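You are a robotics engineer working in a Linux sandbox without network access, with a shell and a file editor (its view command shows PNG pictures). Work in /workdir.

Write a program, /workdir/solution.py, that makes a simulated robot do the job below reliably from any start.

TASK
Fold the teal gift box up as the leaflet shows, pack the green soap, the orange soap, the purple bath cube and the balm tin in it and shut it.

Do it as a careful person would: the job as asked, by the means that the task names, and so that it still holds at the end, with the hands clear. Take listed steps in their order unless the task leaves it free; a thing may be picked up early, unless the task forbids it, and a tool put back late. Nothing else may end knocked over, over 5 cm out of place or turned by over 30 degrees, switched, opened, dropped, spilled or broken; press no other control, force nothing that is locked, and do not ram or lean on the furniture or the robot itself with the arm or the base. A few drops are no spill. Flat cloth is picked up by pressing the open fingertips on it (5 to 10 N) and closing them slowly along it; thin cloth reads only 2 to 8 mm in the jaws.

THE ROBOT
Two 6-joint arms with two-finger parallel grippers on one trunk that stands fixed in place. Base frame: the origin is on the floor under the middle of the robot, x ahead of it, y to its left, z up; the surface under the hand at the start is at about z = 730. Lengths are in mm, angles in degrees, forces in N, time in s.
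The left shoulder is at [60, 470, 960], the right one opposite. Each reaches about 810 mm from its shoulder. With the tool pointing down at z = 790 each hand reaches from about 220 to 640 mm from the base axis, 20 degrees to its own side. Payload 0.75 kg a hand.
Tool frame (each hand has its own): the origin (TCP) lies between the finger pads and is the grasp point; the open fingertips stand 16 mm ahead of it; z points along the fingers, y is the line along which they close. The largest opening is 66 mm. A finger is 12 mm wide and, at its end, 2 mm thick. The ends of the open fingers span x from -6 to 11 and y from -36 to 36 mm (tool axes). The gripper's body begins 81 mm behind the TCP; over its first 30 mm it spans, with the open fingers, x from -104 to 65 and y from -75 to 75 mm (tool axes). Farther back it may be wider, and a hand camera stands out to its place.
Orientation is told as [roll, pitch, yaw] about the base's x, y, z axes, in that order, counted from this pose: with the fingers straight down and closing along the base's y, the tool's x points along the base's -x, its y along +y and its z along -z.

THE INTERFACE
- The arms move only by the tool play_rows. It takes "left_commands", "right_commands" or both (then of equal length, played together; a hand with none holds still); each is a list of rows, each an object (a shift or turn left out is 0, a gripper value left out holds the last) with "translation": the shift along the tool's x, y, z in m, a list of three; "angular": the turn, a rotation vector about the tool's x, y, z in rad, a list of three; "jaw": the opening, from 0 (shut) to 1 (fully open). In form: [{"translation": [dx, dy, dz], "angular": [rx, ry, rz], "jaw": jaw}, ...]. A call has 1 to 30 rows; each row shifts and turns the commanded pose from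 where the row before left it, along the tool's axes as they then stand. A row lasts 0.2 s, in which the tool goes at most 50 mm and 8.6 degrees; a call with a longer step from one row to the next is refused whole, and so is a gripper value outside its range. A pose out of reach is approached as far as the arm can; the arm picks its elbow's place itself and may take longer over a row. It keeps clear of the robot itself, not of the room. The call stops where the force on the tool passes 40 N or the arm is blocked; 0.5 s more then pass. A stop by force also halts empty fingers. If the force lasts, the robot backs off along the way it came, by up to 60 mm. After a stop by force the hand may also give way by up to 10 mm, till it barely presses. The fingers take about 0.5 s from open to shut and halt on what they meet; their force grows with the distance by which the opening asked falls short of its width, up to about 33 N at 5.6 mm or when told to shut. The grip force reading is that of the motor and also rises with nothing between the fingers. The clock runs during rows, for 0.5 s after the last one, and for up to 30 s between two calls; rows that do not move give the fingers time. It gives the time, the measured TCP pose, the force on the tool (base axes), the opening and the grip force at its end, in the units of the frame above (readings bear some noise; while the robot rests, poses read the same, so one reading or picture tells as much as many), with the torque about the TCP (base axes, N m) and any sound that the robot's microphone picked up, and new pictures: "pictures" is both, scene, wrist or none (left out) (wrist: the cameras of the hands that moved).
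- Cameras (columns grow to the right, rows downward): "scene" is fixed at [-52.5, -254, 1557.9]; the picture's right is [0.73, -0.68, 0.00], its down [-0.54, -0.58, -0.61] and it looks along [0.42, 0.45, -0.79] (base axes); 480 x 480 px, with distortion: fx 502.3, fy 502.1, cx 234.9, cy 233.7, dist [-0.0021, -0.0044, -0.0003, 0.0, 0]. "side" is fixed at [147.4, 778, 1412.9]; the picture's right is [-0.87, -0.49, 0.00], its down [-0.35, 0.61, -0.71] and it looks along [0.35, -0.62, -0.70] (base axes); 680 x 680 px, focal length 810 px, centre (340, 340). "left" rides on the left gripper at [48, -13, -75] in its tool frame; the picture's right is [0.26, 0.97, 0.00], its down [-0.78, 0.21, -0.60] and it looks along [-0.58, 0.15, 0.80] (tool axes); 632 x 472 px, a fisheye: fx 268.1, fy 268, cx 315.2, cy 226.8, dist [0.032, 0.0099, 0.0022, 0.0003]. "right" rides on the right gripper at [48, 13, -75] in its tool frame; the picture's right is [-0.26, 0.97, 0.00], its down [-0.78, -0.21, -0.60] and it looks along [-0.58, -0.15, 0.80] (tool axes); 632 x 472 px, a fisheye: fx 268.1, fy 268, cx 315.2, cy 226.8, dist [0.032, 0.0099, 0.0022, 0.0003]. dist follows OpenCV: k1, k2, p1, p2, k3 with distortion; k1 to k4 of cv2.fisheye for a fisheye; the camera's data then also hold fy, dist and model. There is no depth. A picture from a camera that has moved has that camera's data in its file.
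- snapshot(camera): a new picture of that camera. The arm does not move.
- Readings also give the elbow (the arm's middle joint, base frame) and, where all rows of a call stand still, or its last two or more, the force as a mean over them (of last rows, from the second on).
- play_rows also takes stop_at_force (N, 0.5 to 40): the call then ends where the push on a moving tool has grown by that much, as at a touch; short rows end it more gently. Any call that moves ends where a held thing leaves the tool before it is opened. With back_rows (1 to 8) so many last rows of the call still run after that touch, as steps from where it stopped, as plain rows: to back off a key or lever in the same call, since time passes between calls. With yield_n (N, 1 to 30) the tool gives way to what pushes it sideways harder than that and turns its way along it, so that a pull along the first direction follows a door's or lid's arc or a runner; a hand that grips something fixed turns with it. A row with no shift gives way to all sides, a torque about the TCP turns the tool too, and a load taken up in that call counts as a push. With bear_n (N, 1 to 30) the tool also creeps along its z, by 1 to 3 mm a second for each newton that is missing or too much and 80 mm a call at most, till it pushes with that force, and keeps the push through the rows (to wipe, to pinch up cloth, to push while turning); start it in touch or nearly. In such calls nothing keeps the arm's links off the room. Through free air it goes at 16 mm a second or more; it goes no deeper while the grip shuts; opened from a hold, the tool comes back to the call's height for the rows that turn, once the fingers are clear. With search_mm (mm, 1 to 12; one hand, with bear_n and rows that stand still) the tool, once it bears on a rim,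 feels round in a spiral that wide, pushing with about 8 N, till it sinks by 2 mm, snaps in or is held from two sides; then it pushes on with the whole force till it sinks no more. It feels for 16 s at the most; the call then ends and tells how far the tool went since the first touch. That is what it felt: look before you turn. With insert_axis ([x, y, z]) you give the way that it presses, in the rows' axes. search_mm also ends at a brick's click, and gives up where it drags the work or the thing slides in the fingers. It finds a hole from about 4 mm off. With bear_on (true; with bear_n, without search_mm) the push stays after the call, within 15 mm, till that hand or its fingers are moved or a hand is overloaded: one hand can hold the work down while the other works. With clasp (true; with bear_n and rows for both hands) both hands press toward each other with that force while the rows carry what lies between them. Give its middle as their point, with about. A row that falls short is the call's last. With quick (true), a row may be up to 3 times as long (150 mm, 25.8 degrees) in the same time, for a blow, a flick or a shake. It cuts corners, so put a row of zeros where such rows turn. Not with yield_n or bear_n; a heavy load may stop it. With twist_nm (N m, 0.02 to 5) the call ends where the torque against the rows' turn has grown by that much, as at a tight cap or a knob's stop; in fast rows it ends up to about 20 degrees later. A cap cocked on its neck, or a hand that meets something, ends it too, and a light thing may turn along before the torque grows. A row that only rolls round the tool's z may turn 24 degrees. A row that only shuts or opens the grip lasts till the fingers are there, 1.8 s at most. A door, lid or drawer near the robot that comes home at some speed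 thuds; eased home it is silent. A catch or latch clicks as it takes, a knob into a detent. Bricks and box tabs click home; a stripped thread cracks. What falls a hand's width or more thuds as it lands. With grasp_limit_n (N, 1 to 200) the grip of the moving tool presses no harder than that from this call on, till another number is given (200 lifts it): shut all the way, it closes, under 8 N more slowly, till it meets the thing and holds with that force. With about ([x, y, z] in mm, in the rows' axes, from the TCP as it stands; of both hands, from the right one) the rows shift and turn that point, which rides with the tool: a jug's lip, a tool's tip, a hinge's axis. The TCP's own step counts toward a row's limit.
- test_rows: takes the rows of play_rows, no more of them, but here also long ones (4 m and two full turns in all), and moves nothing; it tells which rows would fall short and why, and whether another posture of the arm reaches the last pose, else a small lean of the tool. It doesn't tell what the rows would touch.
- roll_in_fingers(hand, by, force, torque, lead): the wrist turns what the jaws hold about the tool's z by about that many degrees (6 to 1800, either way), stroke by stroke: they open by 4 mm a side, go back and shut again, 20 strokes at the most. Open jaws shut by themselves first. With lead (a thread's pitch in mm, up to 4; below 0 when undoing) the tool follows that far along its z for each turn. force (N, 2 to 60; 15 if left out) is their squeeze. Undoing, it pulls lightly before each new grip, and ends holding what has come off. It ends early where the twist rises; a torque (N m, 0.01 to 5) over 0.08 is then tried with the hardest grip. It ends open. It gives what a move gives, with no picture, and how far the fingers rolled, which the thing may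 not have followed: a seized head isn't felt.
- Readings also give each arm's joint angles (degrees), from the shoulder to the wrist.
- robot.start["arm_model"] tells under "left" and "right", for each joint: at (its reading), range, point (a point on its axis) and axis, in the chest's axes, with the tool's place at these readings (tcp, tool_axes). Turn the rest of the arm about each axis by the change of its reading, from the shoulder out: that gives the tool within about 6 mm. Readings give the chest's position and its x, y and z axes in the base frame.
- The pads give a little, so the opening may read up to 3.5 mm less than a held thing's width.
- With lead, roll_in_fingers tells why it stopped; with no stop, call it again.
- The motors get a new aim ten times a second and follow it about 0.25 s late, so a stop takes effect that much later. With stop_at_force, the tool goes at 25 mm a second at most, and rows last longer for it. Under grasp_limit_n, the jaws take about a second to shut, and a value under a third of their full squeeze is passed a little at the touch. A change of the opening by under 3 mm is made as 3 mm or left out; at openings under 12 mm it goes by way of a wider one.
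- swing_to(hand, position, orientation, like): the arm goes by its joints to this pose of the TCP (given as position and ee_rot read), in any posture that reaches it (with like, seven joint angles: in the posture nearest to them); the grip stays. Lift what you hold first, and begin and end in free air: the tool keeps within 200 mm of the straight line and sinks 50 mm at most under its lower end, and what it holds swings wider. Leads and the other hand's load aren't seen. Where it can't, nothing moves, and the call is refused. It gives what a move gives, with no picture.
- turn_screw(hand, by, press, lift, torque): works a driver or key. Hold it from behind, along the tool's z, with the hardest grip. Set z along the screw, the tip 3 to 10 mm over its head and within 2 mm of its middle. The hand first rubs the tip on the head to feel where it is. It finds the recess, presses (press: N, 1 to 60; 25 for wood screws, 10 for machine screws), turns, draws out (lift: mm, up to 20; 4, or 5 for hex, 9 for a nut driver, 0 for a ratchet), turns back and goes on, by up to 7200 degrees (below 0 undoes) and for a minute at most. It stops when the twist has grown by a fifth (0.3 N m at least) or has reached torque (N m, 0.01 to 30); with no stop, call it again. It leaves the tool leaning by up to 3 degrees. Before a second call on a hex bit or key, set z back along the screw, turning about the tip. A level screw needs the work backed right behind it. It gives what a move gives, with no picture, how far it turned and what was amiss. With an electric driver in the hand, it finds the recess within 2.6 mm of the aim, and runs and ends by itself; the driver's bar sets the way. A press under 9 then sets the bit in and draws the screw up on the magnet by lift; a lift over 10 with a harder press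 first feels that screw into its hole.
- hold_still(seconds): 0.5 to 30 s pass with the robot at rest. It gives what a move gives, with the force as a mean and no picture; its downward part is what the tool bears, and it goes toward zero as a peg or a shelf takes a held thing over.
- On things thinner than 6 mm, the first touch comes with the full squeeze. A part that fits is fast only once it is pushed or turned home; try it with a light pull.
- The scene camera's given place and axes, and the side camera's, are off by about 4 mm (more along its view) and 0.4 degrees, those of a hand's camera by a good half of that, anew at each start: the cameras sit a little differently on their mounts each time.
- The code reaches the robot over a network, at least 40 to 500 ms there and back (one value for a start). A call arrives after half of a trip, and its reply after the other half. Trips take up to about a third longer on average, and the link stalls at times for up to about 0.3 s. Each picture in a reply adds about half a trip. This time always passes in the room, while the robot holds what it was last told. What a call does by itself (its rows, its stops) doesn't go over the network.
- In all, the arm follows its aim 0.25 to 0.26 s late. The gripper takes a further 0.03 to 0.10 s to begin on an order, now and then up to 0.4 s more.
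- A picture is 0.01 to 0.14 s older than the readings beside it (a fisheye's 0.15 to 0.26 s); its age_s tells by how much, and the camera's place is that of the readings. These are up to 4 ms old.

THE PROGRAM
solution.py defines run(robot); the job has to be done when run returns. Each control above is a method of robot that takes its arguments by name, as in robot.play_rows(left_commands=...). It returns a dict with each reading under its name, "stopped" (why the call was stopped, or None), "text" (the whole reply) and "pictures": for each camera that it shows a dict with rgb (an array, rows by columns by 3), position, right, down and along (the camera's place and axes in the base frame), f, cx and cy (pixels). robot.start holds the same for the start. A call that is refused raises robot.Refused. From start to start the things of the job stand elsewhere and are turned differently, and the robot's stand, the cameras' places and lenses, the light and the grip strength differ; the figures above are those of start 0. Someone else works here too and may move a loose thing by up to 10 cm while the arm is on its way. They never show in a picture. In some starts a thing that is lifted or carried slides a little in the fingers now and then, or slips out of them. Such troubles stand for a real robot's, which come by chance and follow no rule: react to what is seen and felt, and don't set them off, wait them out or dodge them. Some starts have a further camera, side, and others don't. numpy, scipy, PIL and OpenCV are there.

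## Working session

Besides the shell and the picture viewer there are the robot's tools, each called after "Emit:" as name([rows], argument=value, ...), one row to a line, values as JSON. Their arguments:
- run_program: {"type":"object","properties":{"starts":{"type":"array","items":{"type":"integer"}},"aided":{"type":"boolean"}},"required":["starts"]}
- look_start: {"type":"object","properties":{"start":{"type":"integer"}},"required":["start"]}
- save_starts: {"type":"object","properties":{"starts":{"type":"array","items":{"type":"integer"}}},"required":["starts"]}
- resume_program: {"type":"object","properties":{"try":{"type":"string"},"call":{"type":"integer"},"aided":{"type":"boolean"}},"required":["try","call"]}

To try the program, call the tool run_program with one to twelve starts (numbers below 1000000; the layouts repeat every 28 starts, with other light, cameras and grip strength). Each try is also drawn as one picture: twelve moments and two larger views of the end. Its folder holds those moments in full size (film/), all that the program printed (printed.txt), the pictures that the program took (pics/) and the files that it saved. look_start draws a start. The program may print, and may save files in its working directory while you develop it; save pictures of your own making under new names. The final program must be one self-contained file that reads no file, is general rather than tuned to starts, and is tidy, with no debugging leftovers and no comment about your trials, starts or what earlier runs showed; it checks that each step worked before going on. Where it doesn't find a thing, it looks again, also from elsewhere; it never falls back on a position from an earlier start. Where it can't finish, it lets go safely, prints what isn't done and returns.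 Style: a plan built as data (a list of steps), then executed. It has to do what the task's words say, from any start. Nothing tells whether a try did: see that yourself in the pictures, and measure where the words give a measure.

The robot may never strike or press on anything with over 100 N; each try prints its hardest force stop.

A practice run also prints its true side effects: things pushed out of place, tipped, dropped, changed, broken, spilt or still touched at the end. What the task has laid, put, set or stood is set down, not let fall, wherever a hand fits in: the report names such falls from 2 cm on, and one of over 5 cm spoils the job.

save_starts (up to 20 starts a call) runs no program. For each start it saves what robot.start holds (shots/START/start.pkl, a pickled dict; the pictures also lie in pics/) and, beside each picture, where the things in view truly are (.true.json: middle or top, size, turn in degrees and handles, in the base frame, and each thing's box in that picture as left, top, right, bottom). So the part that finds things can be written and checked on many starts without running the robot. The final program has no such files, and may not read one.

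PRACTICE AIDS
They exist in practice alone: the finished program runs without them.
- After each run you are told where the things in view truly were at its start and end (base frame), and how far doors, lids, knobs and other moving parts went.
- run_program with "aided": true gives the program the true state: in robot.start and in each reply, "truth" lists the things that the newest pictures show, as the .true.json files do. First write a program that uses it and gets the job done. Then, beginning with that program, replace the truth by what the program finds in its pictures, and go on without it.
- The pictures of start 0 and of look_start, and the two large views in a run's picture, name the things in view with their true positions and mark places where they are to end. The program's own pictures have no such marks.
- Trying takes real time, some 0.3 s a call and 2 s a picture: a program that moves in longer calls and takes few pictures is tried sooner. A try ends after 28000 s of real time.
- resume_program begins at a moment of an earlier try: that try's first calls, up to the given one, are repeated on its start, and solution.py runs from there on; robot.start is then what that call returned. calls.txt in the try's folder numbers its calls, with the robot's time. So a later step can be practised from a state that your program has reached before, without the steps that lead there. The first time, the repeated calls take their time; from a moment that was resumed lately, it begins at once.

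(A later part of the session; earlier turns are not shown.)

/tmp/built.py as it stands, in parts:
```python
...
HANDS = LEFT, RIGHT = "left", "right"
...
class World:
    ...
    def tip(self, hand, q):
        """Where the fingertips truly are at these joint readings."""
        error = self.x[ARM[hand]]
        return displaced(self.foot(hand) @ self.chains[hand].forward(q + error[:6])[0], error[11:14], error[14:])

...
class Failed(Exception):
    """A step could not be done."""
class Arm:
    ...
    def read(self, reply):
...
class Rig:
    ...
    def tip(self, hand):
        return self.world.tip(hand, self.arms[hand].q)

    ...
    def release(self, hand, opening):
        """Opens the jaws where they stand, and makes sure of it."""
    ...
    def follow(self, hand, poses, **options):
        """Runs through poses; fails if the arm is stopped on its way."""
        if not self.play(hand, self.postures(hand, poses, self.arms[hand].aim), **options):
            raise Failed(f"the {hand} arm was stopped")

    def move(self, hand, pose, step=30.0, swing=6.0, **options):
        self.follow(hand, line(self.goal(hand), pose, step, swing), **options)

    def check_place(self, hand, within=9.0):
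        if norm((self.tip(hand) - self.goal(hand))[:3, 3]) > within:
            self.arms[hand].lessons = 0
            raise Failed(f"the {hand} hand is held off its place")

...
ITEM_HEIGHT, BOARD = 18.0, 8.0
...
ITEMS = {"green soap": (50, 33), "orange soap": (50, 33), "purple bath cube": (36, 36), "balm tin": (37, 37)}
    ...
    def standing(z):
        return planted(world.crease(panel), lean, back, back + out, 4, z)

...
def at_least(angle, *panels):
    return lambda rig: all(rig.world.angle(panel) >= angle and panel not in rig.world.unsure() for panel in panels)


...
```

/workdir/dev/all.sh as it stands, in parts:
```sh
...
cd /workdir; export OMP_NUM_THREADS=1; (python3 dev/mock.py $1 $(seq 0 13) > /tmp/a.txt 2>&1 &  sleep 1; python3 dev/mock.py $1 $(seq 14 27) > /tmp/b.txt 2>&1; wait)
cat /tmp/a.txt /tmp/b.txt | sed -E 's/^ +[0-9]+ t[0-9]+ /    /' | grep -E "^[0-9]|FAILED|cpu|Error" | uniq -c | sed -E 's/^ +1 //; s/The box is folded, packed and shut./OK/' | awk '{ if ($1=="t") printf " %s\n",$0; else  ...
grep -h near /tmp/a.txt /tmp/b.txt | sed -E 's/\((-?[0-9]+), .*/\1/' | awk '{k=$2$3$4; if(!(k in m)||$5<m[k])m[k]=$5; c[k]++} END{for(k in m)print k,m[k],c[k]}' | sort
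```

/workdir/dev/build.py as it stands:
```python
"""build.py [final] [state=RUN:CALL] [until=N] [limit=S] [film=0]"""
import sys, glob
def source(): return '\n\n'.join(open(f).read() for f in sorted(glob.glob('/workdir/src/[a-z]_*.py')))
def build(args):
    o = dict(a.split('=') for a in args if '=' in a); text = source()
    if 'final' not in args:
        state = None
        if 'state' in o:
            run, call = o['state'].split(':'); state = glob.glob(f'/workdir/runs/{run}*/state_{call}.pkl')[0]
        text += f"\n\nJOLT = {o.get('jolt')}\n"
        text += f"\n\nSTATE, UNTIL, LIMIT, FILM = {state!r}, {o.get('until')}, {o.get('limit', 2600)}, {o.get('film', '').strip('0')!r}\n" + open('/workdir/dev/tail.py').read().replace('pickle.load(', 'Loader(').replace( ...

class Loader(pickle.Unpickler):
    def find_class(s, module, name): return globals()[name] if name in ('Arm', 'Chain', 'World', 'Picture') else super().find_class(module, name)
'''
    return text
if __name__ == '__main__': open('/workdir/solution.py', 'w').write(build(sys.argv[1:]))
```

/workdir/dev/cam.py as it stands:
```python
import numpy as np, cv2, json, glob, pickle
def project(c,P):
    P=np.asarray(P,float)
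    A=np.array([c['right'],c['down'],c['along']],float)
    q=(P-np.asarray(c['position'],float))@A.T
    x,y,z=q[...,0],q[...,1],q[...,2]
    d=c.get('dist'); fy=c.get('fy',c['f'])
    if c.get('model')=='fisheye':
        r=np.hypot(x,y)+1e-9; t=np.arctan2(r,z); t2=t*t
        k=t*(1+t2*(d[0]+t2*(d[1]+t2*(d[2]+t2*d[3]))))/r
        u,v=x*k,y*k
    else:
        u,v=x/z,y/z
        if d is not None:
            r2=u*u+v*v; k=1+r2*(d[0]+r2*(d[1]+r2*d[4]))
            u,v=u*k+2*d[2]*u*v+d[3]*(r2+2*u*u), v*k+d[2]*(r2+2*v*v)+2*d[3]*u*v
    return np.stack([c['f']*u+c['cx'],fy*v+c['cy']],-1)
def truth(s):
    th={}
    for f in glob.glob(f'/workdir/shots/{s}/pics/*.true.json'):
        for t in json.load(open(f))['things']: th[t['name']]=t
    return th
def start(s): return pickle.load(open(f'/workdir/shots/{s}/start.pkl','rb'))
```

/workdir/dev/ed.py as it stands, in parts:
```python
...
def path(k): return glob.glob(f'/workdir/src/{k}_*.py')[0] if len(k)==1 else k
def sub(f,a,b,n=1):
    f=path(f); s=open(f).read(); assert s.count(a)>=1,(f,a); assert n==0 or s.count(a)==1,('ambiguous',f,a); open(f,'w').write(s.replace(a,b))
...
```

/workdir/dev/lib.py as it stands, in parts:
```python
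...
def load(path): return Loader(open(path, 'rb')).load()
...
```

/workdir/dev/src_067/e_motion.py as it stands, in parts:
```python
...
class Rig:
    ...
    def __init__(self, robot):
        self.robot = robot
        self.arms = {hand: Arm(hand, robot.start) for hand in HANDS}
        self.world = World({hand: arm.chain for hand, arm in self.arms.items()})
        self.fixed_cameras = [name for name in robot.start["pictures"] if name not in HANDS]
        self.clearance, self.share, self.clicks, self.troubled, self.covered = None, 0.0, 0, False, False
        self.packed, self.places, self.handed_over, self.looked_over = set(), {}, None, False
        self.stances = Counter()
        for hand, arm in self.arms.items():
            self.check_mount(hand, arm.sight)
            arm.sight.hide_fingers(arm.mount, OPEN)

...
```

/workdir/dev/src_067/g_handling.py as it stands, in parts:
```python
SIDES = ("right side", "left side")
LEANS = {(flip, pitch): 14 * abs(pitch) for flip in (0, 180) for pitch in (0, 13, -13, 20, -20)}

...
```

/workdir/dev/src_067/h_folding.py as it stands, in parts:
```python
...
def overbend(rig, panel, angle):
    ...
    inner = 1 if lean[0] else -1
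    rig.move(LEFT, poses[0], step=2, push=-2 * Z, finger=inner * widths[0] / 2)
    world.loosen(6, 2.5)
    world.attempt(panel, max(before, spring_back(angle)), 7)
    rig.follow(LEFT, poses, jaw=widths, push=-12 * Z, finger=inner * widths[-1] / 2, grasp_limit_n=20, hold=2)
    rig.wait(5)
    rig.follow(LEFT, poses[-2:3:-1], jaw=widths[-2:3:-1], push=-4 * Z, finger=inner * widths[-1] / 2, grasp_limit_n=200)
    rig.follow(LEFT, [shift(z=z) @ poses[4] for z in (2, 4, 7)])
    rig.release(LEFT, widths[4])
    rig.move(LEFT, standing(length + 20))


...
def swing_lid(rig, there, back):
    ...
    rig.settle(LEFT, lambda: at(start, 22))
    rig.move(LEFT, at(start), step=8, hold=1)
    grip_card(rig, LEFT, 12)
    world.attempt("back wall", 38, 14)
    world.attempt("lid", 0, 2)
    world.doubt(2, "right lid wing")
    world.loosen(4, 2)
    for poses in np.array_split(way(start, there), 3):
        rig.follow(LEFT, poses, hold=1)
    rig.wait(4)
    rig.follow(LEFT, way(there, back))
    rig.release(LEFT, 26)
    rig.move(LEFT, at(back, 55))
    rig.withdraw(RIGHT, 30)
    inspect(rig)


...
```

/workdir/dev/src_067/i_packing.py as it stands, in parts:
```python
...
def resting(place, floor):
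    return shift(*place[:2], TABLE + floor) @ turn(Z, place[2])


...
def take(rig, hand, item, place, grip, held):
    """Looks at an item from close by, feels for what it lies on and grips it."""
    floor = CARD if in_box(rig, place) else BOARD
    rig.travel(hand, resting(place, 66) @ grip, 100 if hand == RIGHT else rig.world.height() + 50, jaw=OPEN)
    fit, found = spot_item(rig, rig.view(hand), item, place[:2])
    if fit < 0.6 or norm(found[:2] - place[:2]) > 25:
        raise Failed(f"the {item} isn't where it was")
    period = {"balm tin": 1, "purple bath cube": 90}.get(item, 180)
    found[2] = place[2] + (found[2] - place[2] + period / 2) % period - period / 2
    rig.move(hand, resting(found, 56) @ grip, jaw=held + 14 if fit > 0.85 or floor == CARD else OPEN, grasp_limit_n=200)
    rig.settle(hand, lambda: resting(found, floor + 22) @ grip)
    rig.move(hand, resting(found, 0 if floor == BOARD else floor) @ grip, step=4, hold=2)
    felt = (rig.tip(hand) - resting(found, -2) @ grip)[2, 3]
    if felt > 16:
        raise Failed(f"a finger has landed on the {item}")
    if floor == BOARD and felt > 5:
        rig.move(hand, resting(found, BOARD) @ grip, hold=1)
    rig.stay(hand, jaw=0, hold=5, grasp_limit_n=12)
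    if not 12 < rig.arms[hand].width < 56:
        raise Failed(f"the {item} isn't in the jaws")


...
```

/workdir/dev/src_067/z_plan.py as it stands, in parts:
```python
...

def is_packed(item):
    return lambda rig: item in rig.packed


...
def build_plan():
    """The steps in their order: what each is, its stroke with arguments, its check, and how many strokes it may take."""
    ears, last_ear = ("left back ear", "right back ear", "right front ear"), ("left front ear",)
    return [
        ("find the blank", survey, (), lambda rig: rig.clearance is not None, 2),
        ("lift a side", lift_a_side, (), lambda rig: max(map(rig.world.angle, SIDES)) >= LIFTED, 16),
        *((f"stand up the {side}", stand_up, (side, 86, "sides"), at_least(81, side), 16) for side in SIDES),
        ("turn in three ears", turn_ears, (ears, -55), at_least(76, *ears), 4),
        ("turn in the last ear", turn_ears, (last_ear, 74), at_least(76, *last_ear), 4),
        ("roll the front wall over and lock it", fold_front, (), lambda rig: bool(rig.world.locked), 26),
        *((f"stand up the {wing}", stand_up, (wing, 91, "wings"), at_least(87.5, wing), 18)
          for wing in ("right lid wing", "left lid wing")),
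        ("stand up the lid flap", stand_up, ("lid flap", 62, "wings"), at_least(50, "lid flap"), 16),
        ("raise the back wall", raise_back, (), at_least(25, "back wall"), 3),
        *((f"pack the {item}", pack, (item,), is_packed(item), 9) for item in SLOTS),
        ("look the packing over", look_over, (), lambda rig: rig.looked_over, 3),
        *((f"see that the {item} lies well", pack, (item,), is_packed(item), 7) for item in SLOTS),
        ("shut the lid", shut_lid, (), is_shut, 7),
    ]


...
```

```bash
cd /workdir; cat > /tmp/wings.py <<'EOF'
import glob,re,sys
sys.path.insert(0,'/workdir/dev')
for f in sorted(glob.glob('/workdir/runs/0[56]*_start*/trace.txt')):
    L=open(f).read().splitlines()
    H=[l for l in L if '##' in l]
    if not any('shut the lid' in l for l in H) or not any('wing' in l for l in H): continue
    def val(l,k):
        m=re.search(r'\b'+k+r'=(-?\d+)(?:/(-?\d+))?',l); return (m[1]+('/'+m[2] if m[2] else '')) if m else '0'
    r=[val(l,'rlw') for l in H if 'right lid wing' in l]; l_=[val(l,'llw') for l in H if 'left lid wing' in l]
    s=[l for l in H if 'shut the lid' in l]
    # left hand error in push_lid
    e=[re.search(r' e\[(.*?)\] F\[(.*?)\]',l) for l in L if ' L ' in l and 'push_lid' in l and 'travel' not in l]
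    print(f.split('/')[-2], 'R',r,'L',l_,'-> shut',len(s),val(s[0],'rlw'),val(s[0],'llw'),'end',val(H[-1],'rlw'),val(H[-1],'llw'),val(H[-1],'lid'), 'ez',[m[1].split()[2] for m in e[:5]])
EOF
python3 /tmp/wings.py
```

```text
053_start10 R ['0', '14', '22'] L ['0', '14', '22', '86', '86', '86', '86'] -> shut 1 87 87 end 87 87 91/93 ez []
053_start11 R ['0', '23/25'] L ['0', '14', '18', '85', '86'] -> shut 1 87 86 end 87 86/88 91/94 ez []
053_start7 R ['0', '14', '18', '48', '86'] L ['0', '19', '20', '84'] -> shut 3 89 86 end 89 86 45/50 ez []
053_start9 R ['0', '17', '26'] L ['0', '13', '24', '86'] -> shut 2 87 86 end 82/87 87 74/40 ez []
054_start13 R ['0', '14/16', '24/26', '87'] L ['0', '23', '86'] -> shut 5 91 92 end 90 91 52/55 ez []
054_start16 R ['0', '20/22', '86'] L ['0', '15', '23', '86'] -> shut 4 90 95 end 101/86 94/92 55/53 ez []
054_start17 R ['0', '20', '86'] L ['0', '26', '86'] -> shut 1 91 92 end 90 92 45/30 ez []
054_start18 R ['0', '17', '19/31', '85'] L ['0', '18', '87'] -> shut 1 90 91 end 90 91 45/32 ez []
054_start20 R ['0', '0', '20/22', '23/32', '85'] L ['0', '19'] -> shut 5 90 87 end 86/89 87 52/61 ez []
054_start21 R ['0', '6', '17', '87'] L ['0', '18', '85'] -> shut 1 90 95 end 90 95/92 92/95 ez []
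061_start22 R ['0', '12', '18', '87'] L ['0', '15', '24', '84'] -> shut 1 90 94/93 end 89 94/91 94 ez ['-1', '-1', '0', '-1', '-2']
061_start23 R ['0', '19', '87'] L ['0', '19', '87'] -> shut 1 91 93 end 91 93 94 ez ['-1', '-2', '-1', '-1', '-2']
061_start26 R ['0', '15', '22', '86'] L ['0', '18', '86'] -> shut 1 90 92 end 90 92/90 96/94 ez ['1', '0', '-1', '1', '-2']
061_start27 R ['0', '13', '20', '87'] L ['0', '19', '87'] -> shut 2 91 90 end 91 90 95 ez ['0', '0', '0', '0', '-1']
061_start28 R ['0', '15', '31', '86'] L ['0', '13', '16/18', '27/29', '86'] -> shut 1 91 91 end 90 91/89 95 ez ['-1', '-1', '0', '-1', '-2']
061_start29 R ['0', '23/25', '87'] L ['0', '24', '87'] -> shut 1 90 93 end 90 93 93 ez ['-1', '1', '-1', '0', '-1']
061_start30 R ['0', '24', '87'] L ['0', '21', '87'] -> shut 1 91 92 end 91 91 93 ez ['-1', '-1', '-1', '0', '-2']
061_start32 R ['0', '17', '87'] L ['0', '16', '25', '86'] -> shut 1 90 93 end 90 93/91 93 ez ['0', '-1', '-2', '-2', '-1']
062_start31 R ['0', '17', '86'] L ['0', '15', '20', '85'] -> shut 1 90 93 end 90 93/90 92/93 ez ['0', '1', '1', '0', '-1']
062_start33 R ['0', '17'] L ['0', '14', '17', '23', '86'] -> shut 1 87 94 end 87 93/91 91/94 ez ['-2', '-1', '-1', '1', '-3']
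062_start34 R ['0', '0', '15', '26/28'] L ['0', '16', '26', '86'] -> shut 1 88 95 end 88 95/93 93 ez ['-1', '0', '0', '0', '-1']
062_start35 R ['0', '18', '87'] L ['0', '24'] -> shut 1 91 86 end 90 86/88 93 ez ['2', '0', '-1', '-1', '-2']
062_start36 R ['0', '17', '25', '86'] L ['0', '16', '21', '32', '86'] -> shut 1 91 91 end 91 91/89 91/93 ez ['-1', '-1', '-2', '0', '-1']
062_start37 R ['0', '23/25', '86'] L ['0', '15', '28', '85'] -> shut 1 90 93 end 90 93 95/93 ez ['0', '-1', '-2', '-1', '-3']
062_start38 R ['0', '18', '86'] L ['0', '14', '20', '85'] -> shut 1 90 90 end 90 90/89 94 ez ['-2', '-1', '1', '2', '-2']
062_start39 R ['0', '23/26', '87'] L ['0', '15', '21', '86'] -> shut 1 90 90 end 90 90 93 ez ['0', '0', '-2', '0', '-1']
062_start40 R ['0', '21', '86'] L ['0', '18', '87'] -> shut 1 91 89 end 91 89 97/94 ez ['0', '1', '-1', '0', '-2']
062_start41 R ['0', '18', '87'] L ['0', '21', '87'] -> shut 1 91 91 end 90 91 93 ez ['-1', '-1', '-2', '0', '-3']
062_start42 R ['0', '17', '87'] L ['0', '25', '85'] -> shut 1 90 92 end 90 92 95 ez ['0', '-1', '0', '0', '-1']
062_start44 R ['0', '13', '18', '86'] L ['0', '14', '14', '14', '13', '16', '18', '86'] -> shut 1 90 90 end 90 90 92/94 ez ['-1', '-1', '-2', '-1', '-2']
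064_start45 R ['0', '0', '20', '86'] L ['0', '16', '32', '86'] -> shut 1 91 94 end 91 94/91 84 ez ['-2', '-2', '-1', '0', '-2']
064_start46 R ['0', '18', '87'] L ['0', '23', '87'] -> shut 1 90 92 end 90 93 93 ez ['-1', '-2', '-1', '-1', '-3']
064_start48 R ['0', '17', '86'] L ['0', '21', '86'] -> shut 1 90 90 end 90 90 93 ez ['-2', '-2', '-1', '-1', '-1']
064_start50 R ['0', '17', '87'] L ['0', '24', '87'] -> shut 1 90 90 end 90 90 93 ez ['-1', '-2', '-1', '-1', '-3']
064_start51 R ['0', '19', '87'] L ['0', '17'] -> shut 1 90 86 end 89 86/88 93 ez ['-1', '-1', '-2', '0', '-4']
064_start52 R ['0', '17', '86'] L ['0', '15', '22'] -> shut 1 91 87 end 91 87/88 93 ez ['0', '-1', '-1', '-1', '-1']
064_start53 R ['0', '16', '24', '46', '86'] L ['0', '11', '18/20', '86'] -> shut 1 91 92 end 90 92/90 96/93 ez ['0', '1', '-3', '-1', '-2']
064_start54 R ['0', '14', '23/25', '87'] L ['0', '21', '87'] -> shut 1 90 94 end 90 94 94 ez ['1', '-1', '-1', '-1', '-1']
064_start55 R ['0', '13', '19', '87'] L ['0', '22', '87'] -> shut 1 90 91 end 90 91 95/94 ez ['0', '0', '-1', '-1', '-3']
064_start56 R ['0', '17', '29', '87'] L ['0', '17', '16', '29', '86'] -> shut 1 91 92 end 91 92/90 94 ez ['-1', '-1', '-1', '1', '-2']
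064_start57 R ['0', '16', '30', '86'] L ['0', '21/18', '87'] -> shut 1 90 93 end 90 93/91 93 ez ['-1', '0', '-2', '0', '-2']
064_start58 R ['0', '15', '26', '49', '86'] L ['0', '10', '15', '16', '21', '87'] -> shut 1 91 93 end 91 93/91 96/94 ez ['-1', '-1', '-1', '1', '-3']
068_start62 R ['0', '4', '17', '48', '85'] L ['0', '20'] -> shut 1 91 87 end 91 87 95 ez ['0', '-1', '-1', '-1', '-1']
068_start66 R ['0', '21', '85'] L ['0', '21'] -> shut 7 91 86 end 90 80 73/13 ez ['-1', '0', '1', '15', '-2']
068_start67 R ['0', '14', '21', '87'] L ['0', '15', '20', '32', '86'] -> shut 1 90 94 end 90 94/91 90/93 ez ['0', '0', '-1', '0', '0']
068_start70 R ['0', '18', '86'] L ['0', '13', '22', '86'] -> shut 1 91 92 end 91 92/90 93 ez ['0', '-2', '0', '0', '-2']
068_start72 R ['0', '13', '24/27', '48', '86'] L ['0', '12', '12', '12', '15', '19', '86'] -> shut 1 90 95 end 90 94/92 95 ez ['0', '-1', '-1', '0', '-1']
```

```bash
cd /workdir; grep -n "BOARD\|ITEM_HEIGHT\|^ITEMS" src/[a-f]*.py; grep -h " take:.* [0-9]* \[" runs/06[1248]_start*/trace.txt | grep -v travel | awk '{print}' | grep -E " (R|L) pack>take:[0-9]+ (9|10|11|12) " | sed -E 's/^[0-9]+ t[0-9]+ //' | cut -c1-150 | head -70
```

```text
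src/f_survey.py:4:ITEM_HEIGHT, BOARD = 18.0, 8.0
src/f_survey.py:6:ITEMS = {"green soap": (50, 33), "orange soap": (50, 33), "purple bath cube": (36, 36), "balm tin": (37, 37)}
src/f_survey.py:68:        colour = from_above((picture, camera), likeness(picture, item), TABLE + BOARD + ITEM_HEIGHT / 2)
```

```bash
cd /workdir; grep -H "force on" runs/06[1248]_start*/trace.txt | sed -E 's/runs\///; s/\/trace.txt//' | cut -c1-190; echo; grep -h FAILED runs/06[1248]_start*/trace.txt | sed -E 's/^[0-9]+ t[0-9]+ FAILED //; s/:[0-9]+//g' | sort | uniq -c | sort -rn
```

```text
061_start28:33 t59 L lift_a_side>lever:1362 18 [-111    0   15][30  0 91] e[-8  0 -8] F[2 2 3] w50.5 !! stopped in row 16 (left hand): the force on the tool passed its limit at 40 N (the rea
068_start66:457 t956 R pack>take:1977 10 [  30 -372   24][   1  -11 -122] e[ 4  2 21] F[-2 -1  6] w50.4 !! stopped in row 10 (right hand): the force on the tool passed its limit at 40 N (the

      6 Failed('the right hand is held off its place') ['fold_front', 'roll_over', 'check_place']
      5 Failed("the jaws didn't shut on the card") ['stand_up', 'bend', 'pinch', 'grip_card']
      4 Failed("a pose is out of the left arm's reach") ['stand_up', 'bend', 'follow', 'postures']
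      2 Failed('the left hand is held off its place') ['shut_lid', 'tuck_flap', 'through', 'check_place']
      2 Failed('the green soap has slipped out') ['pack', 'set_down']
      2 Failed("the orange soap isn't where it was") ['pack', 'take']
      2 Failed("the box isn't found") ['shut_lid', 'inspect']
      1 Failed('the right arm was stopped') ['pack', 'take', 'move', 'follow']
      1 Failed('the orange soap has slipped out') ['pack', 'set_down']
      1 Failed("the purple bath cube isn't where it was") ['pack', 'take']
      1 Failed("the jaws didn't shut on the card") ['stand_up', 'make_room', 'carry', 'pinch', 'grip_card']
      1 Failed("the balm tin isn't in the jaws") ['pack', 'take']
      1 Failed("a pose is out of the left arm's reach") ['lift_a_side', 'lever', 'move', 'follow', 'postures']
```

```bash
cd /workdir; cat > /tmp/feel.py <<'EOF'
import glob,re
for f in sorted(glob.glob('/workdir/runs/06[248]_start*/trace.txt')):
    L=open(f).read().splitlines()
    out=[]
    for i,l in enumerate(L):
        if 'take>settle' in l and i+1<len(L) and re.search(r'pack>take:\d+',L[i+1]):
            m=re.search(r' ([RL]) pack>take:\d+ (\d+) \[(.*?)\]\[(.*?)\] e\[(.*?)\] F\[(.*?)\]',L[i+1])
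            if m and int(m[2])>8: out.append(f"{m[1]}{m[2]} z{m[3].split()[2]} e{m[5].split()[2]} F{m[6].split()[2]}")
    print(f.split('/')[-2][4:],' | '.join(out))
EOF
python3 /tmp/feel.py; python3 dev/tr.py 068_66 447 470 | cut -c1-170
```

```text
start31 R10 z8 e5 F10 | L10 z9 e6 F6 | R10 z9 e6 F8 | R10 z8 e6 F10
start33 R10 z8 e5 F14 | R10 z9 e6 F10 | R10 z9 e6 F9 | R10 z8 e5 F16
start34 R10 z8 e6 F12 | R10 z9 e6 F20 | R10 z7 e5 F23 | R10 z9 e6 F14
start35 R10 z7 e4 F13 | R10 z9 e5 F14 | R10 z8 e5 F10 | R10 z7 e4 F14
start36 R10 z8 e6 F11 | R10 z9 e6 F12 | R10 z9 e6 F11 | R10 z7 e5 F12
start37 R10 z8 e5 F11 | R10 z10 e6 F10 | R10 z9 e6 F7 | R10 z8 e5 F13
start38 R10 z7 e4 F16 | R10 z8 e4 F8 | R10 z7 e4 F9 | R10 z7 e4 F14
start39 R10 z7 e5 F8 | R10 z8 e5 F8 | R10 z7 e5 F12 | R10 z7 e5 F10
start40 R10 z8 e6 F13 | R10 z9 e5 F11 | R10 z8 e5 F18 | R10 z8 e6 F15
start41 L10 z7 e5 F9 | R10 z10 e6 F11 | R10 z8 e5 F8 | L10 z8 e6 F7
start42 R10 z8 e6 F12 | L10 z9 e6 F7 | R10 z9 e6 F8 | R10 z8 e6 F10
start44 R10 z8 e6 F12 | L10 z17 e14 F10 | R10 z10 e7 F9 | R10 z8 e5 F14
start45 L10 z11 e7 F8 | R10 z8 e5 F10 | R10 z8 e5 F12 | R10 z8 e5 F10
start46 L10 z9 e6 F9 | R10 z10 e7 F12 | R10 z8 e6 F16 | R10 z9 e7 F11
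start48 R10 z7 e5 F15 | L10 z-1 e-2 F7 | R10 z7 e5 F20 | L10 z-1 e-2 F3 | L10 z9 e6 F8 | R10 z6 e5 F17 | L10 z-1 e-2 F5
start50 R10 z7 e4 F15 | L10 z7 e5 F8 | R10 z8 e5 F14 | R10 z7 e4 F16
start51 R10 z7 e5 F14 | R10 z8 e4 F15 | R10 z8 e5 F17 | R10 z7 e4 F10
start52 R10 z7 e4 F9 | L10 z9 e6 F7 | R10 z8 e5 F7 | R10 z7 e4 F11
start53 L10 z9 e5 F4 | L10 z8 e7 F11 | L10 z8 e5 F6 | L10 z7 e5 F6
start54 R10 z10 e8 F12 | R10 z10 e8 F14 | R10 z11 e7 F15 | R10 z10 e7 F15 | R10 z10 e7 F13
start55 R10 z8 e5 F17 | R10 z9 e5 F13 | R10 z8 e5 F11 | R10 z7 e5 F18
start56 R10 z8 e6 F11 | L10 z9 e6 F8 | L10 z7 e6 F10 | R10 z7 e5 F16
start57 R10 z8 e6 F14 | L10 z8 e7 F12 | L10 z10 e7 F8 | R10 z8 e5 F11
start58 R10 z7 e5 F17 | L10 z7 e5 F9 | R10 z8 e5 F10 | R10 z7 e5 F15
start62 R10 z8 e5 F17 | R10 z10 e6 F19 | R10 z7 e5 F22 | R10 z8 e6 F17
start66 R10 z24 e21 F6 | R10 z7 e4 F12 | R10 z8 e4 F9 | R10 z7 e4 F13 | R10 z6 e4 F13
start67 R10 z9 e7 F11 | R10 z11 e7 F10 | R10 z9 e7 F14 | R10 z10 e7 F11
start70 R10 z7 e5 F12 | L10 z9 e6 F6 | R10 z8 e5 F9 | R10 z8 e5 F10 | R10 z8 e6 F11
start72 R10 z10 e8 F13 | L10 z8 e6 F8 | R10 z11 e8 F10 | R10 z10 e7 F13
447 look l raise_back>swing_lid>inspect 0.89 bw=40 @341 104 -0 moved[1.7 -12.2 0. ] err[2.4 0.9 1. ]
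447 ## pack the balm tin | @341 104 -0
448 L park:895 10 [-10 326 199][0 0 0] e[2 0 0] F[6 -2 2] w65.8
451 R locate>hover>tr 6 [10 -377 167][0 0 0] e[-2 -1 -2] F[-6 -4 0] w65.7
453 R take>tr 21 [23 -372 67][0 -12 -120] e[1 0 -2] F[2 0 4] w65.7
455 R take:1975 1 [26 -373 58][0 -12 -120] e[0 0 -1] F[-6 -4 3] w50.5
456 R take>settle 5 [26 -374 32][0 -13 -120] e[0 -1 -1] F[2 1 3] w50.5
457 R take:1977 10 [30 -372 24][1 -11 -122] e[4 2 21] F[-2 -1 6] w50.4 !! r10 force on the tool passed its limit at 40
457 FAILED Failed('the right arm was stopped') ['pack:2023', 'take:1977', 'move:851', 'follow:848']
458 R regain>let_go:2088 3 [31 -371 24][1 -11 -122] e[0 0 1] F[2 1 -1] w65.9
459 R regain>let_go>withdraw 8 [33 -367 162][1 -11 -121] e[1 0 3] F[0 -1 -6] w65.9
460 R regain>park:895 20 [-31 -394 203][0 -1 0] e[1 0 4] F[6 6 0] w65.9
461 L regain>inspect>tr 16 [-78 132 193][1 0 -90] e[2 0 3] F[-4 6 -1] w65.8
462 look l regain>inspect 0.86 @342 101 -0 moved[0.4 -3.4 0. ] err[2.8 -2.5 1. ]
462 ## pack the balm tin | @342 101 -0
463 L park:895 16 [-11 328 201][0 0 0] e[1 -1 1] F[9 -2 -1] w65.8
466 R locate>hover>tr 7 [59 -376 168][0 0 0] e[-1 1 -1] F[-8 -4 0] w65.9
468 R take>tr 9 [74 -369 68][0 -13 30] e[0 1 0] F[3 1 4] w65.9
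470 R take:1975 1 [74 -370 59][0 -13 30] e[1 0 0] F[1 3 5] w51.0
```

```bash
cd /workdir; ls runs/067_start62; grep -n -i "stop\|force" runs/067_start62/calls.txt | head; grep -n -i "force" runs/067_start66/calls.txt | head -5;  grep -n -i "force" runs/067_start72/calls.txt | head -5; cat runs/067_start62/printed.txt runs/067_start66/printed.txt runs/067_start72/printed.txt; cat shots/0/*.true.json 2>/dev/null | head -c 2500
```

```text
calls.txt
film
film.png
pics
printed.txt
solution.py
pack the purple bath cube: the right arm was stopped
The box is folded, packed and shut.
roll the front wall over and lock it: the right hand is held off its place
The box is folded, packed and shut.
stand up the right lid wing: a pose is out of the left arm's reach
pack the orange soap: the orange soap isn't where it was
The box is folded, packed and shut.
```

```bash
cd /workdir; ls runs/068_start66/pics | grep -E "^(45[0-9]|46[0-9])"; python3 - <<'EOF'
exec(open('/workdir/dev/lib.py').read())
ch,seen=load('/workdir/runs/068_start66/seen.pkl')
for s in seen:
    if 450<=s['call']<=470: print(s['call'],s['where'],{k:v for k,v in s['fresh'].items() if k in ITEMS or 'board' in k})
EOF
grep -n "play_rows" runs/067_start62/calls.txt | head -2; tail -3 runs/067_start62/calls.txt
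```

```text
450_left.json
450_left.png
459_left.json
459_left.png
461_left.json
461_left.png
452 pack>locate:1958 {'green soap': ([415.0, -200.0, 747.0], -35.0, 0), 'orange soap': ([430.0, -320.0, 747.0], -42.0, 0), 'purple bath cube': ([482.0, -254.0, 747.0], -33.0, 0), 'balm tin': ([363.0, -266.0, 747.0], -39.0, 0), 'bamboo soap board': ([422.0, -260.0, 734.0], -39.0, 0)}
454 pack>take:1970 {'green soap': ([415.0, -200.0, 747.0], -35.0, 0), 'orange soap': ([430.0, -320.0, 747.0], -42.0, 0), 'purple bath cube': ([482.0, -254.0, 747.0], -33.0, 0), 'balm tin': ([363.0, -266.0, 747.0], -39.0, 0), 'bamboo soap board': ([422.0, -260.0, 734.0], -39.0, 0)}
462 regain>inspect:1108 {'green soap': ([415.0, -200.0, 747.0], -35.0, 0), 'orange soap': ([430.0, -319.0, 747.0], -42.0, 0), 'purple bath cube': ([483.0, -254.0, 747.0], -33.0, 0), 'balm tin': ([411.0, -269.0, 747.0], -37.0, 0), 'bamboo soap board': ([423.0, -260.0, 734.0], -39.0, 0)}
467 pack>locate:1958 {'green soap': ([415.0, -200.0, 747.0], -35.0, 0), 'orange soap': ([430.0, -319.0, 747.0], -42.0, 0), 'purple bath cube': ([483.0, -254.0, 747.0], -33.0, 0), 'balm tin': ([411.0, -269.0, 747.0], -37.0, 0), 'bamboo soap board': ([423.0, -260.0, 734.0], -39.0, 0)}
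469 pack>take:1970 {'green soap': ([415.0, -200.0, 747.0], -35.0, 0), 'orange soap': ([430.0, -319.0, 747.0], -42.0, 0), 'purple bath cube': ([483.0, -254.0, 747.0], -33.0, 0), 'balm tin': ([411.0, -269.0, 747.0], -37.0, 0), 'bamboo soap board': ([423.0, -260.0, 734.0], -39.0, 0)}
1:1 3.7 s play_rows
2:2 5.8 s play_rows
743 1713.7 s snapshot
744 1718.9 s play_rows
745 1719.6 s snapshot
```

```bash
cd /workdir; cat dev/ed.py; python3 - <<'EOF'
exec(open('/workdir/dev/ed.py').read())
sub('e', """        self.stances = Counter()
""", """        self.stances, self.overbent = Counter(), set()
""")
sub('h', """    rig.release(LEFT, widths[4])
    rig.move(LEFT, standing(length + 20))
""", """    rig.overbent.add(panel)
    rig.release(LEFT, widths[4])
    rig.move(LEFT, standing(length + 20))
""")
sub('z', """def is_packed(item):""", """def leans_in(wing):
    \"\"\"A wing that has only been bent up stands a little outward and can land on the box's side.\"\"\"
    return lambda rig: wing in rig.overbent and at_least(87.5, wing)(rig)


def is_packed(item):""")
sub('z', """        *((f"stand up the {wing}", stand_up, (wing, 91, "wings"), at_least(87.5, wing), 18)
          for wing in ("right lid wing", "left lid wing")),
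""", """        *((f"stand up the {wing}", stand_up, (wing, 92, "wings"), leans_in(wing), 18) for wing in WINGS),
""")
sub('g', """SIDES = ("right side", "left side")
""", """SIDES, WINGS = ("right side", "left side"), ("right lid wing", "left lid wing")
""")
sub('h', """        rig.follow(LEFT, poses, hold=1)
        rig.check_place(RIGHT, 12)
""", """        rig.follow(LEFT, poses, hold=1)
        for hand in HANDS:
            rig.check_place(hand, 12)
""")
sub('i', """    rig.move(hand, resting(found, 0 if floor == BOARD else floor) @ grip, step=4, hold=2)
    felt = (rig.tip(hand) - resting(found, -2) @ grip)[2, 3]
    if felt > 16:
        raise Failed(f"a finger has landed on the {item}")
""", """    for level in (floor + 8, 0 if floor == BOARD else floor):
        rig.move(hand, resting(found, level) @ grip, step=4, hold=2)
        felt = (rig.tip(hand) - resting(found, -2) @ grip)[2, 3]
        if felt > level + 8 + (8 if level < floor + 8 else 0):
            raise Failed(f"a finger has landed on the {item}")
""")
EOF
sed -n '/^def take/,/^def set_down/p' src/i_packing.py
```

```text
import glob
def path(k): return glob.glob(f'/workdir/src/{k}_*.py')[0] if len(k)==1 else k
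def sub(f,a,b,n=1):
    f=path(f); s=open(f).read(); assert s.count(a)>=1,(f,a); assert n==0 or s.count(a)==1,('ambiguous',f,a); open(f,'w').write(s.replace(a,b))
def redo(f,name,text):
    """replace a top-level function or a method"""
    import re
    f=path(f); s=open(f).read(); m=re.search(rf'^( *)def {name}\(',s,re.M); ind=m[1]
    e=re.search(rf'\n\n+(?={ind}(def|class) |[^ \n])',s[m.end():]); end=m.end()+e.start() if e else len(s)-1
    open(f,'w').write(s[:m.start()]+text.strip('\n')+s[end:])
def take(rig, hand, item, place, grip, held):
    """Looks at an item from close by, feels for what it lies on and grips it."""
    floor = CARD if in_box(rig, place) else BOARD
    rig.travel(hand, resting(place, 66) @ grip, 100 if hand == RIGHT else rig.world.height() + 50, jaw=OPEN)
    fit, found = spot_item(rig, rig.view(hand), item, place[:2])
    if fit < 0.6 or norm(found[:2] - place[:2]) > 25:
        raise Failed(f"the {item} isn't where it was")
    period = {"balm tin": 1, "purple bath cube": 90}.get(item, 180)
    found[2] = place[2] + (found[2] - place[2] + period / 2) % period - period / 2
    rig.move(hand, resting(found, 56) @ grip, jaw=held + 14 if fit > 0.85 or floor == CARD else OPEN, grasp_limit_n=200)
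    rig.settle(hand, lambda: resting(found, floor + 22) @ grip)
    for level in (floor + 8, 0 if floor == BOARD else floor):
        rig.move(hand, resting(found, level) @ grip, step=4, hold=2)
        felt = (rig.tip(hand) - resting(found, -2) @ grip)[2, 3]
        if felt > level + 8 + (8 if level < floor + 8 else 0):
            raise Failed(f"a finger has landed on the {item}")
    if floor == BOARD and felt > 5:
        rig.move(hand, resting(found, BOARD) @ grip, hold=1)
    rig.stay(hand, jaw=0, hold=5, grasp_limit_n=12)
    if not 12 < rig.arms[hand].width < 56:
        raise Failed(f"the {item} isn't in the jaws")


def set_down(rig, hand, item, target, grip):
```

```bash
cd /workdir; python3 - <<'EOF'
exec(open('/workdir/dev/ed.py').read())
sub('i', "for level in (floor + 8, 0 if floor == BOARD else floor):", "for level in (floor + 5, 0 if floor == BOARD else floor):")
sub('i', "if felt > level + 8 + (8 if level < floor + 8 else 0):", "if felt > max(16, level + 7):")
EOF
cat dev/mock.py | head -30; python3 dev/build.py; python3 -c "import ast;ast.parse(open('solution.py').read())"; python3 -m pyflakes solution.py 2>/dev/null | head
```

```text
"""kinematic stand-in for crash tests: python3 dev/mock.py [-c] START..."""
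import sys; sys.path.insert(0,'/workdir/dev')
exec(open('/workdir/dev/lib.py').read())
from cam import start, truth
CHECK='-c' in sys.argv
class Mock:
    class Refused(Exception): pass
    def __init__(s,n):
        s.start=start(n); s.truth=truth(n); s.t=0; s.near={}; s.packs=[]
        s.arm={h:Arm(h,s.start) for h in HANDS}; s.T={h:a.reading@inverse(TIP) for h,a in s.arm.items()}; s.q={h:a.q for h,a in s.arm.items()}; s.w={h:66. for h in HANDS}
    def reply(s):
        l={'stopped':None,'time':s.t,'text':'','pictures':{}}
        for h in HANDS:
            T=s.T[h]; q=np.zeros(7); q[JOINTS]=s.q[h]
            l.update({h+'_position':T[:3,3],h+'_ee_rot':Rotation.from_matrix(T[:3,:3]@DOWN[:3,:3]).as_euler('xyz',degrees=True),h+'_joint angles':q,h+'_width':s.w[h],h+'_grip_force':0,h+'_torque':[0,0,0],h+'_contact_force':[0,0,0]})
        return l
    def play_rows(s,**k):
        st=[]; f=sys._getframe()
        while f: st.append(f); f=f.f_back
        names=[f.f_code.co_name for f in st]; g=[f for f in st if f.f_code.co_name=='call'][0].f_locals['self']
        for h in HANDS:
            rows=k.get(h+'_commands') or []; assert len(rows)<=30
            for r in rows:
                t=np.array(r.get('translation',(0,0,0)))*1000; a=np.degrees(r.get('angular',(0,0,0))); assert norm(t)<=50 and norm(a)<=8.6
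                s.T[h]=s.T[h]@shift(*t)@turn(a); s.q[h],e=s.arm[h].chain.solve(s.T[h]@TIP,s.q[h]); s.t+=.2
                if 'jaw' in r:
                    s.w[h]=r['jaw']*66
                    if r['jaw']==0 and h==RIGHT and 'roll_over' in names: s.w[h]=6
                    if r['jaw']==0 and 'pack' in names: s.w[h]=st[names.index('pack')].f_locals['held']-1
                    if 'pack' in names and 'release' in names and r['jaw']<1:
```

Emit:
run_program(starts=[66,59,73,74,76,77,78,79,80,81,82,83], aided=true)

```text
start 66: the program ran to its end; ended at 1411 s after 661 calls; force stops 0; side effects: none; picture: runs/069_start66/film.png
truly, at the start (base frame, mm): teal gift box middle [433.0, 150.0, 731.0], turned 178.0 degrees; green soap middle [415.0, -200.0, 747.0], turned -35.0 degrees; teal gift box inside top [432.0, 149.0, 732.0], turned 178.0 degrees; orange soap middle [430.0, -320.0, 747.0], turned -42.0 degrees; purple bath cube middle [482.0, -254.0, 747.0], turned -33.0 degrees; balm tin middle [363.0, -266.0, 747.0], turned -39.0 degrees; teal gift box right back ear middle [312.0, 68.0, 731.0], turned to 0.0 degrees (shut 90.0, open 0.0); bamboo soap board middle [422.0, -260.0, 734.0], turned -39.0 degrees; teal gift box back wall middle [430.0, 63.0, 731.0], turned to -0.0 degrees (shut 90.0, open 0.0); teal gift box right lid wing middle [319.0, -19.0, 731.0], turned to 0.0 degrees (shut 90.0, open 0.0); teal gift box right side middle [315.0, 154.0, 731.0], turned to -0.0 degrees (shut 90.0, open 0.0); teal gift box lid middle [427.0, -19.0, 731.0], turned to -0.0 degrees (shut 90.0, open 0.0); teal gift box right front ear middle [318.0, 241.0, 731.0], turned to -0.0 degrees (shut 90.0, open 0.0); teal gift box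 lid flap middle [424.0, -98.0, 731.0], turned to -0.0 degrees (shut 90.0, open 0.0); teal gift box front wall middle [435.0, 237.0, 731.0], turned to -0.0 degrees (shut 90.0, open 0.0); teal gift box left back ear middle [547.0, 60.0, 731.0], turned to 0.0 degrees (shut 90.0, open 0.0)
truly, at the end (base frame, mm): teal gift box middle [340.0, 187.0, 731.0], turned 0.0 degrees; green soap middle [309.0, 174.0, 741.0], turned 92.0 degrees; teal gift box inside top [340.0, 188.0, 732.0], turned 0.0 degrees; orange soap middle [371.0, 172.0, 741.0], turned -89.0 degrees; purple bath cube middle [308.0, 223.0, 741.0], turned -90.0 degrees; balm tin middle [368.0, 224.0, 741.0], turned 171.0 degrees; teal gift box right lid wing middle [427.0, 190.0, 764.0], turned to 90.7 degrees (shut 90.0, open 0.0); teal gift box lid middle [340.0, 193.0, 784.0], turned to 93.5 degrees (shut 90.0, open 0.0); teal gift box right side middle [431.0, 187.0, 758.0], turned to 89.6 degrees (shut 90.0, open 0.0); teal gift box wall top middle [340.0, 130.0, 785.0], turned to 91.4 degrees (shut 90.0, open 0.0); teal gift box right back ear middle [402.0, 245.0, 758.0], turned to 89.5 degrees (shut 90.0, open 0.0); teal gift box lid flap middle [340.0, 136.0, 759.0], turned to 86.4 degrees (shut 90.0, open 0.0); teal gift box inner wall middle [340.0, 133.0, 758.0], turned to 87.9 degrees (shut 90.0, open 0.0); teal gift box front wall middle [340.0, 127.0, 758.0], turned to 89.5 degrees (shut 90.0, open 0.0); teal gift box back wall middle [340.0, 248.0, 758.0], turned to 87.8 degrees (shut 90.0, open 0.0); teal gift box left back ear middle [277.0, 245.0, 758.0], turned to 89.5 degrees (shut 90.0, open 0.0)
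truly, parts that move: teal gift box right back ear turns from 90 (shut) to 0 (open) degrees: 0 at the start, -11.5 to 148.6 on the way, 89.5 at the end; teal gift box back wall turns from 90 (shut) to 0 (open) degrees: -0 at the start, -2.4 to 90.5 on the way, 87.8 at the end; teal gift box right lid wing turns from 90 (shut) to 0 (open) degrees: 0 at the start, 0 to 160.4 on the way, 90.7 at the end; teal gift box right side turns from 90 (shut) to 0 (open) degrees: -0 at the start, -0 to 146.3 on the way, 89.6 at the end; teal gift box lid turns from 90 (shut) to 0 (open) degrees: -0 at the start, -11.1 to 93.5 on the way, 93.5 at the end; teal gift box right front ear turns from 90 (shut) to 0 (open) degrees: -0 at the start, -11.3 to 146.1 on the way, 89.6 at the end; teal gift box lid flap turns from 90 (shut) to 0 (open) degrees: -0 at the start, -0 to 110 on the way, 86.4 at the end; teal gift box front wall turns from 90 (shut) to 0 (open) degrees: -0 at the start, -3.3 to 90.5 on the way, 89.5 at the end
roll the front wall over and lock it: the right hand is held off its place
The box is folded, packed and shut.

start 59: the program ran to its end; ended at 1570 s after 739 calls; force stops 0; side effects: none; picture: runs/069_start59/film.png
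truly, at the start (base frame, mm): teal gift box middle [521.0, 242.0, 731.0], turned -36.0 degrees; green soap middle [391.0, -132.0, 747.0], turned 86.0 degrees; teal gift box inside top [522.0, 243.0, 732.0], turned -36.0 degrees; orange soap middle [486.0, -58.0, 747.0], turned 79.0 degrees; purple bath cube middle [403.0, -47.0, 747.0], turned 88.0 degrees; balm tin middle [475.0, -143.0, 747.0], turned 82.0 degrees; teal gift box inner wall middle [435.0, 125.0, 731.0], turned to 0.0 degrees (shut 90.0, open 0.0); teal gift box wall top middle [453.0, 148.0, 731.0], turned to 0.0 degrees (shut 90.0, open 0.0); teal gift box left front ear middle [375.0, 242.0, 731.0], turned to -0.0 degrees (shut 90.0, open 0.0); teal gift box front wall middle [470.0, 172.0, 731.0], turned to -0.0 degrees (shut 90.0, open 0.0); teal gift box left side middle [426.0, 312.0, 731.0], turned to -0.0 degrees (shut 90.0, open 0.0); teal gift box right front ear middle [565.0, 103.0, 731.0], turned to -0.0 degrees (shut 90.0, open 0.0); teal gift box right side middle [616.0, 172.0, 731.0], turned to -0.0 degrees (shut 90.0, open 0.0); bamboo soap board middle [439.0, -95.0, 734.0], turned 82.0 degrees; teal gift box left back ear middle [477.0, 381.0, 731.0], turned to 0.0 degrees (shut 90.0, open 0.0); teal gift box back wall middle [572.0, 312.0, 731.0], turned to -0.0 degrees (shut 90.0, open 0.0)
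truly, at the end (base frame, mm): teal gift box middle [339.0, 185.0, 731.0], turned 0.0 degrees; green soap middle [309.0, 170.0, 741.0], turned -93.0 degrees; teal gift box inside top [339.0, 186.0, 732.0], turned 0.0 degrees; orange soap middle [371.0, 171.0, 741.0], turned 90.0 degrees; purple bath cube middle [308.0, 220.0, 741.0], turned -91.0 degrees; balm tin middle [368.0, 221.0, 741.0], turned 142.0 degrees; teal gift box wall top middle [339.0, 127.0, 785.0], turned to 91.0 degrees (shut 90.0, open 0.0); teal gift box left lid wing middle [252.0, 187.0, 764.0], turned to 91.3 degrees (shut 90.0, open 0.0); teal gift box left front ear middle [278.0, 127.0, 758.0], turned to 89.6 degrees (shut 90.0, open 0.0); teal gift box lid middle [339.0, 190.0, 784.0], turned to 93.4 degrees (shut 90.0, open 0.0); teal gift box left side middle [248.0, 184.0, 758.0], turned to 89.6 degrees (shut 90.0, open 0.0); teal gift box lid flap middle [339.0, 133.0, 760.0], turned to 86.5 degrees (shut 90.0, open 0.0); teal gift box inner wall middle [339.0, 130.0, 758.0], turned to 88.3 degrees (shut 90.0, open 0.0); teal gift box front wall middle [339.0, 125.0, 758.0], turned to 89.5 degrees (shut 90.0, open 0.0); teal gift box left back ear middle [276.0, 242.0, 758.0], turned to 89.5 degrees (shut 90.0, open 0.0); teal gift box back wall middle [339.0, 245.0, 758.0], turned to 87.8 degrees (shut 90.0, open 0.0)
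truly, parts that move: teal gift box inner wall turns from 90 (shut) to 0 (open) degrees: 0 at the start, 0 to 136.2 on the way, 88.3 at the end; teal gift box wall top turns from 90 (shut) to 0 (open) degrees: 0 at the start, -59.2 to 92.3 on the way, 91 at the end; teal gift box left front ear turns from 90 (shut) to 0 (open) degrees: -0 at the start, -7.2 to 149.9 on the way, 89.6 at the end; teal gift box front wall turns from 90 (shut) to 0 (open) degrees: -0 at the start, -1.9 to 90.6 on the way, 89.5 at the end; teal gift box left side turns from 90 (shut) to 0 (open) degrees: -0 at the start, -0 to 144.3 on the way, 89.6 at the end; teal gift box right front ear turns from 90 (shut) to 0 (open) degrees: -0 at the start, -10.4 to 148.2 on the way, 89.6 at the end; teal gift box right side turns from 90 (shut) to 0 (open) degrees: -0 at the start, -0 to 145.9 on the way, 89.8 at the end; teal gift box left back ear turns from 90 (shut) to 0 (open) degrees: 0 at the start, -7.5 to 149.3 on the way, 89.5 at the end
roll the front wall over and lock it: the right hand is held off its place
stand up the lid flap: the jaws didn't shut on the card
The box is folded, packed and shut.

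start 73: the program ran to its end; ended at 1366 s after 693 calls; force stops 0; side effects: none; picture: runs/069_start73/film.png
truly, at the start (base frame, mm): teal gift box middle [468.0, 186.0, 731.0], turned -13.0 degrees; green soap middle [426.0, -84.0, 747.0], turned -59.0 degrees; teal gift box inside top [468.0, 188.0, 732.0], turned -13.0 degrees; orange soap middle [391.0, -199.0, 747.0], turned -66.0 degrees; purple bath cube middle [466.0, -160.0, 747.0], turned -57.0 degrees; balm tin middle [352.0, -122.0, 747.0], turned -63.0 degrees; bamboo soap board middle [409.0, -141.0, 734.0], turned -63.0 degrees; teal gift box left front ear middle [334.0, 129.0, 731.0], turned to -0.0 degrees (shut 90.0, open 0.0); teal gift box left side middle [353.0, 213.0, 731.0], turned to -0.0 degrees (shut 90.0, open 0.0); teal gift box inner wall middle [435.0, 45.0, 731.0], turned to 0.0 degrees (shut 90.0, open 0.0); teal gift box wall top middle [442.0, 73.0, 731.0], turned to -0.0 degrees (shut 90.0, open 0.0); teal gift box front wall middle [449.0, 102.0, 731.0], turned to -0.0 degrees (shut 90.0, open 0.0); teal gift box left back ear middle [373.0, 297.0, 731.0], turned to 0.0 degrees (shut 90.0, open 0.0); teal gift box back wall middle [488.0, 271.0, 731.0], turned to -0.0 degrees (shut 90.0, open 0.0); teal gift box left lid wing middle [403.0, 379.0, 731.0], turned to 0.0 degrees (shut 90.0, open 0.0); teal gift box right front ear middle [563.0, 75.0, 731.0], turned to -0.0 degrees (shut 90.0, open 0.0)
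truly, at the end (base frame, mm): teal gift box middle [341.0, 183.0, 731.0], turned 0.0 degrees; green soap middle [308.0, 171.0, 741.0], turned 90.0 degrees; teal gift box inside top [341.0, 185.0, 732.0], turned 0.0 degrees; orange soap middle [373.0, 165.0, 741.0], turned 92.0 degrees; purple bath cube middle [308.0, 221.0, 741.0], turned -88.0 degrees; balm tin middle [369.0, 218.0, 741.0], turned 117.0 degrees; teal gift box left lid wing middle [253.0, 186.0, 764.0], turned to 90.2 degrees (shut 90.0, open 0.0); teal gift box lid middle [341.0, 189.0, 784.0], turned to 93.5 degrees (shut 90.0, open 0.0); teal gift box left side middle [250.0, 183.0, 758.0], turned to 90.0 degrees (shut 90.0, open 0.0); teal gift box wall top middle [341.0, 126.0, 785.0], turned to 94.4 degrees (shut 90.0, open 0.0); teal gift box left back ear middle [278.0, 240.0, 758.0], turned to 89.5 degrees (shut 90.0, open 0.0); teal gift box lid flap middle [341.0, 132.0, 759.0], turned to 86.4 degrees (shut 90.0, open 0.0); teal gift box inner wall middle [341.0, 129.0, 758.0], turned to 84.9 degrees (shut 90.0, open 0.0); teal gift box front wall middle [341.0, 123.0, 758.0], turned to 89.5 degrees (shut 90.0, open 0.0); teal gift box back wall middle [340.0, 244.0, 758.0], turned to 87.8 degrees (shut 90.0, open 0.0); teal gift box right back ear middle [403.0, 241.0, 758.0], turned to 89.5 degrees (shut 90.0, open 0.0)
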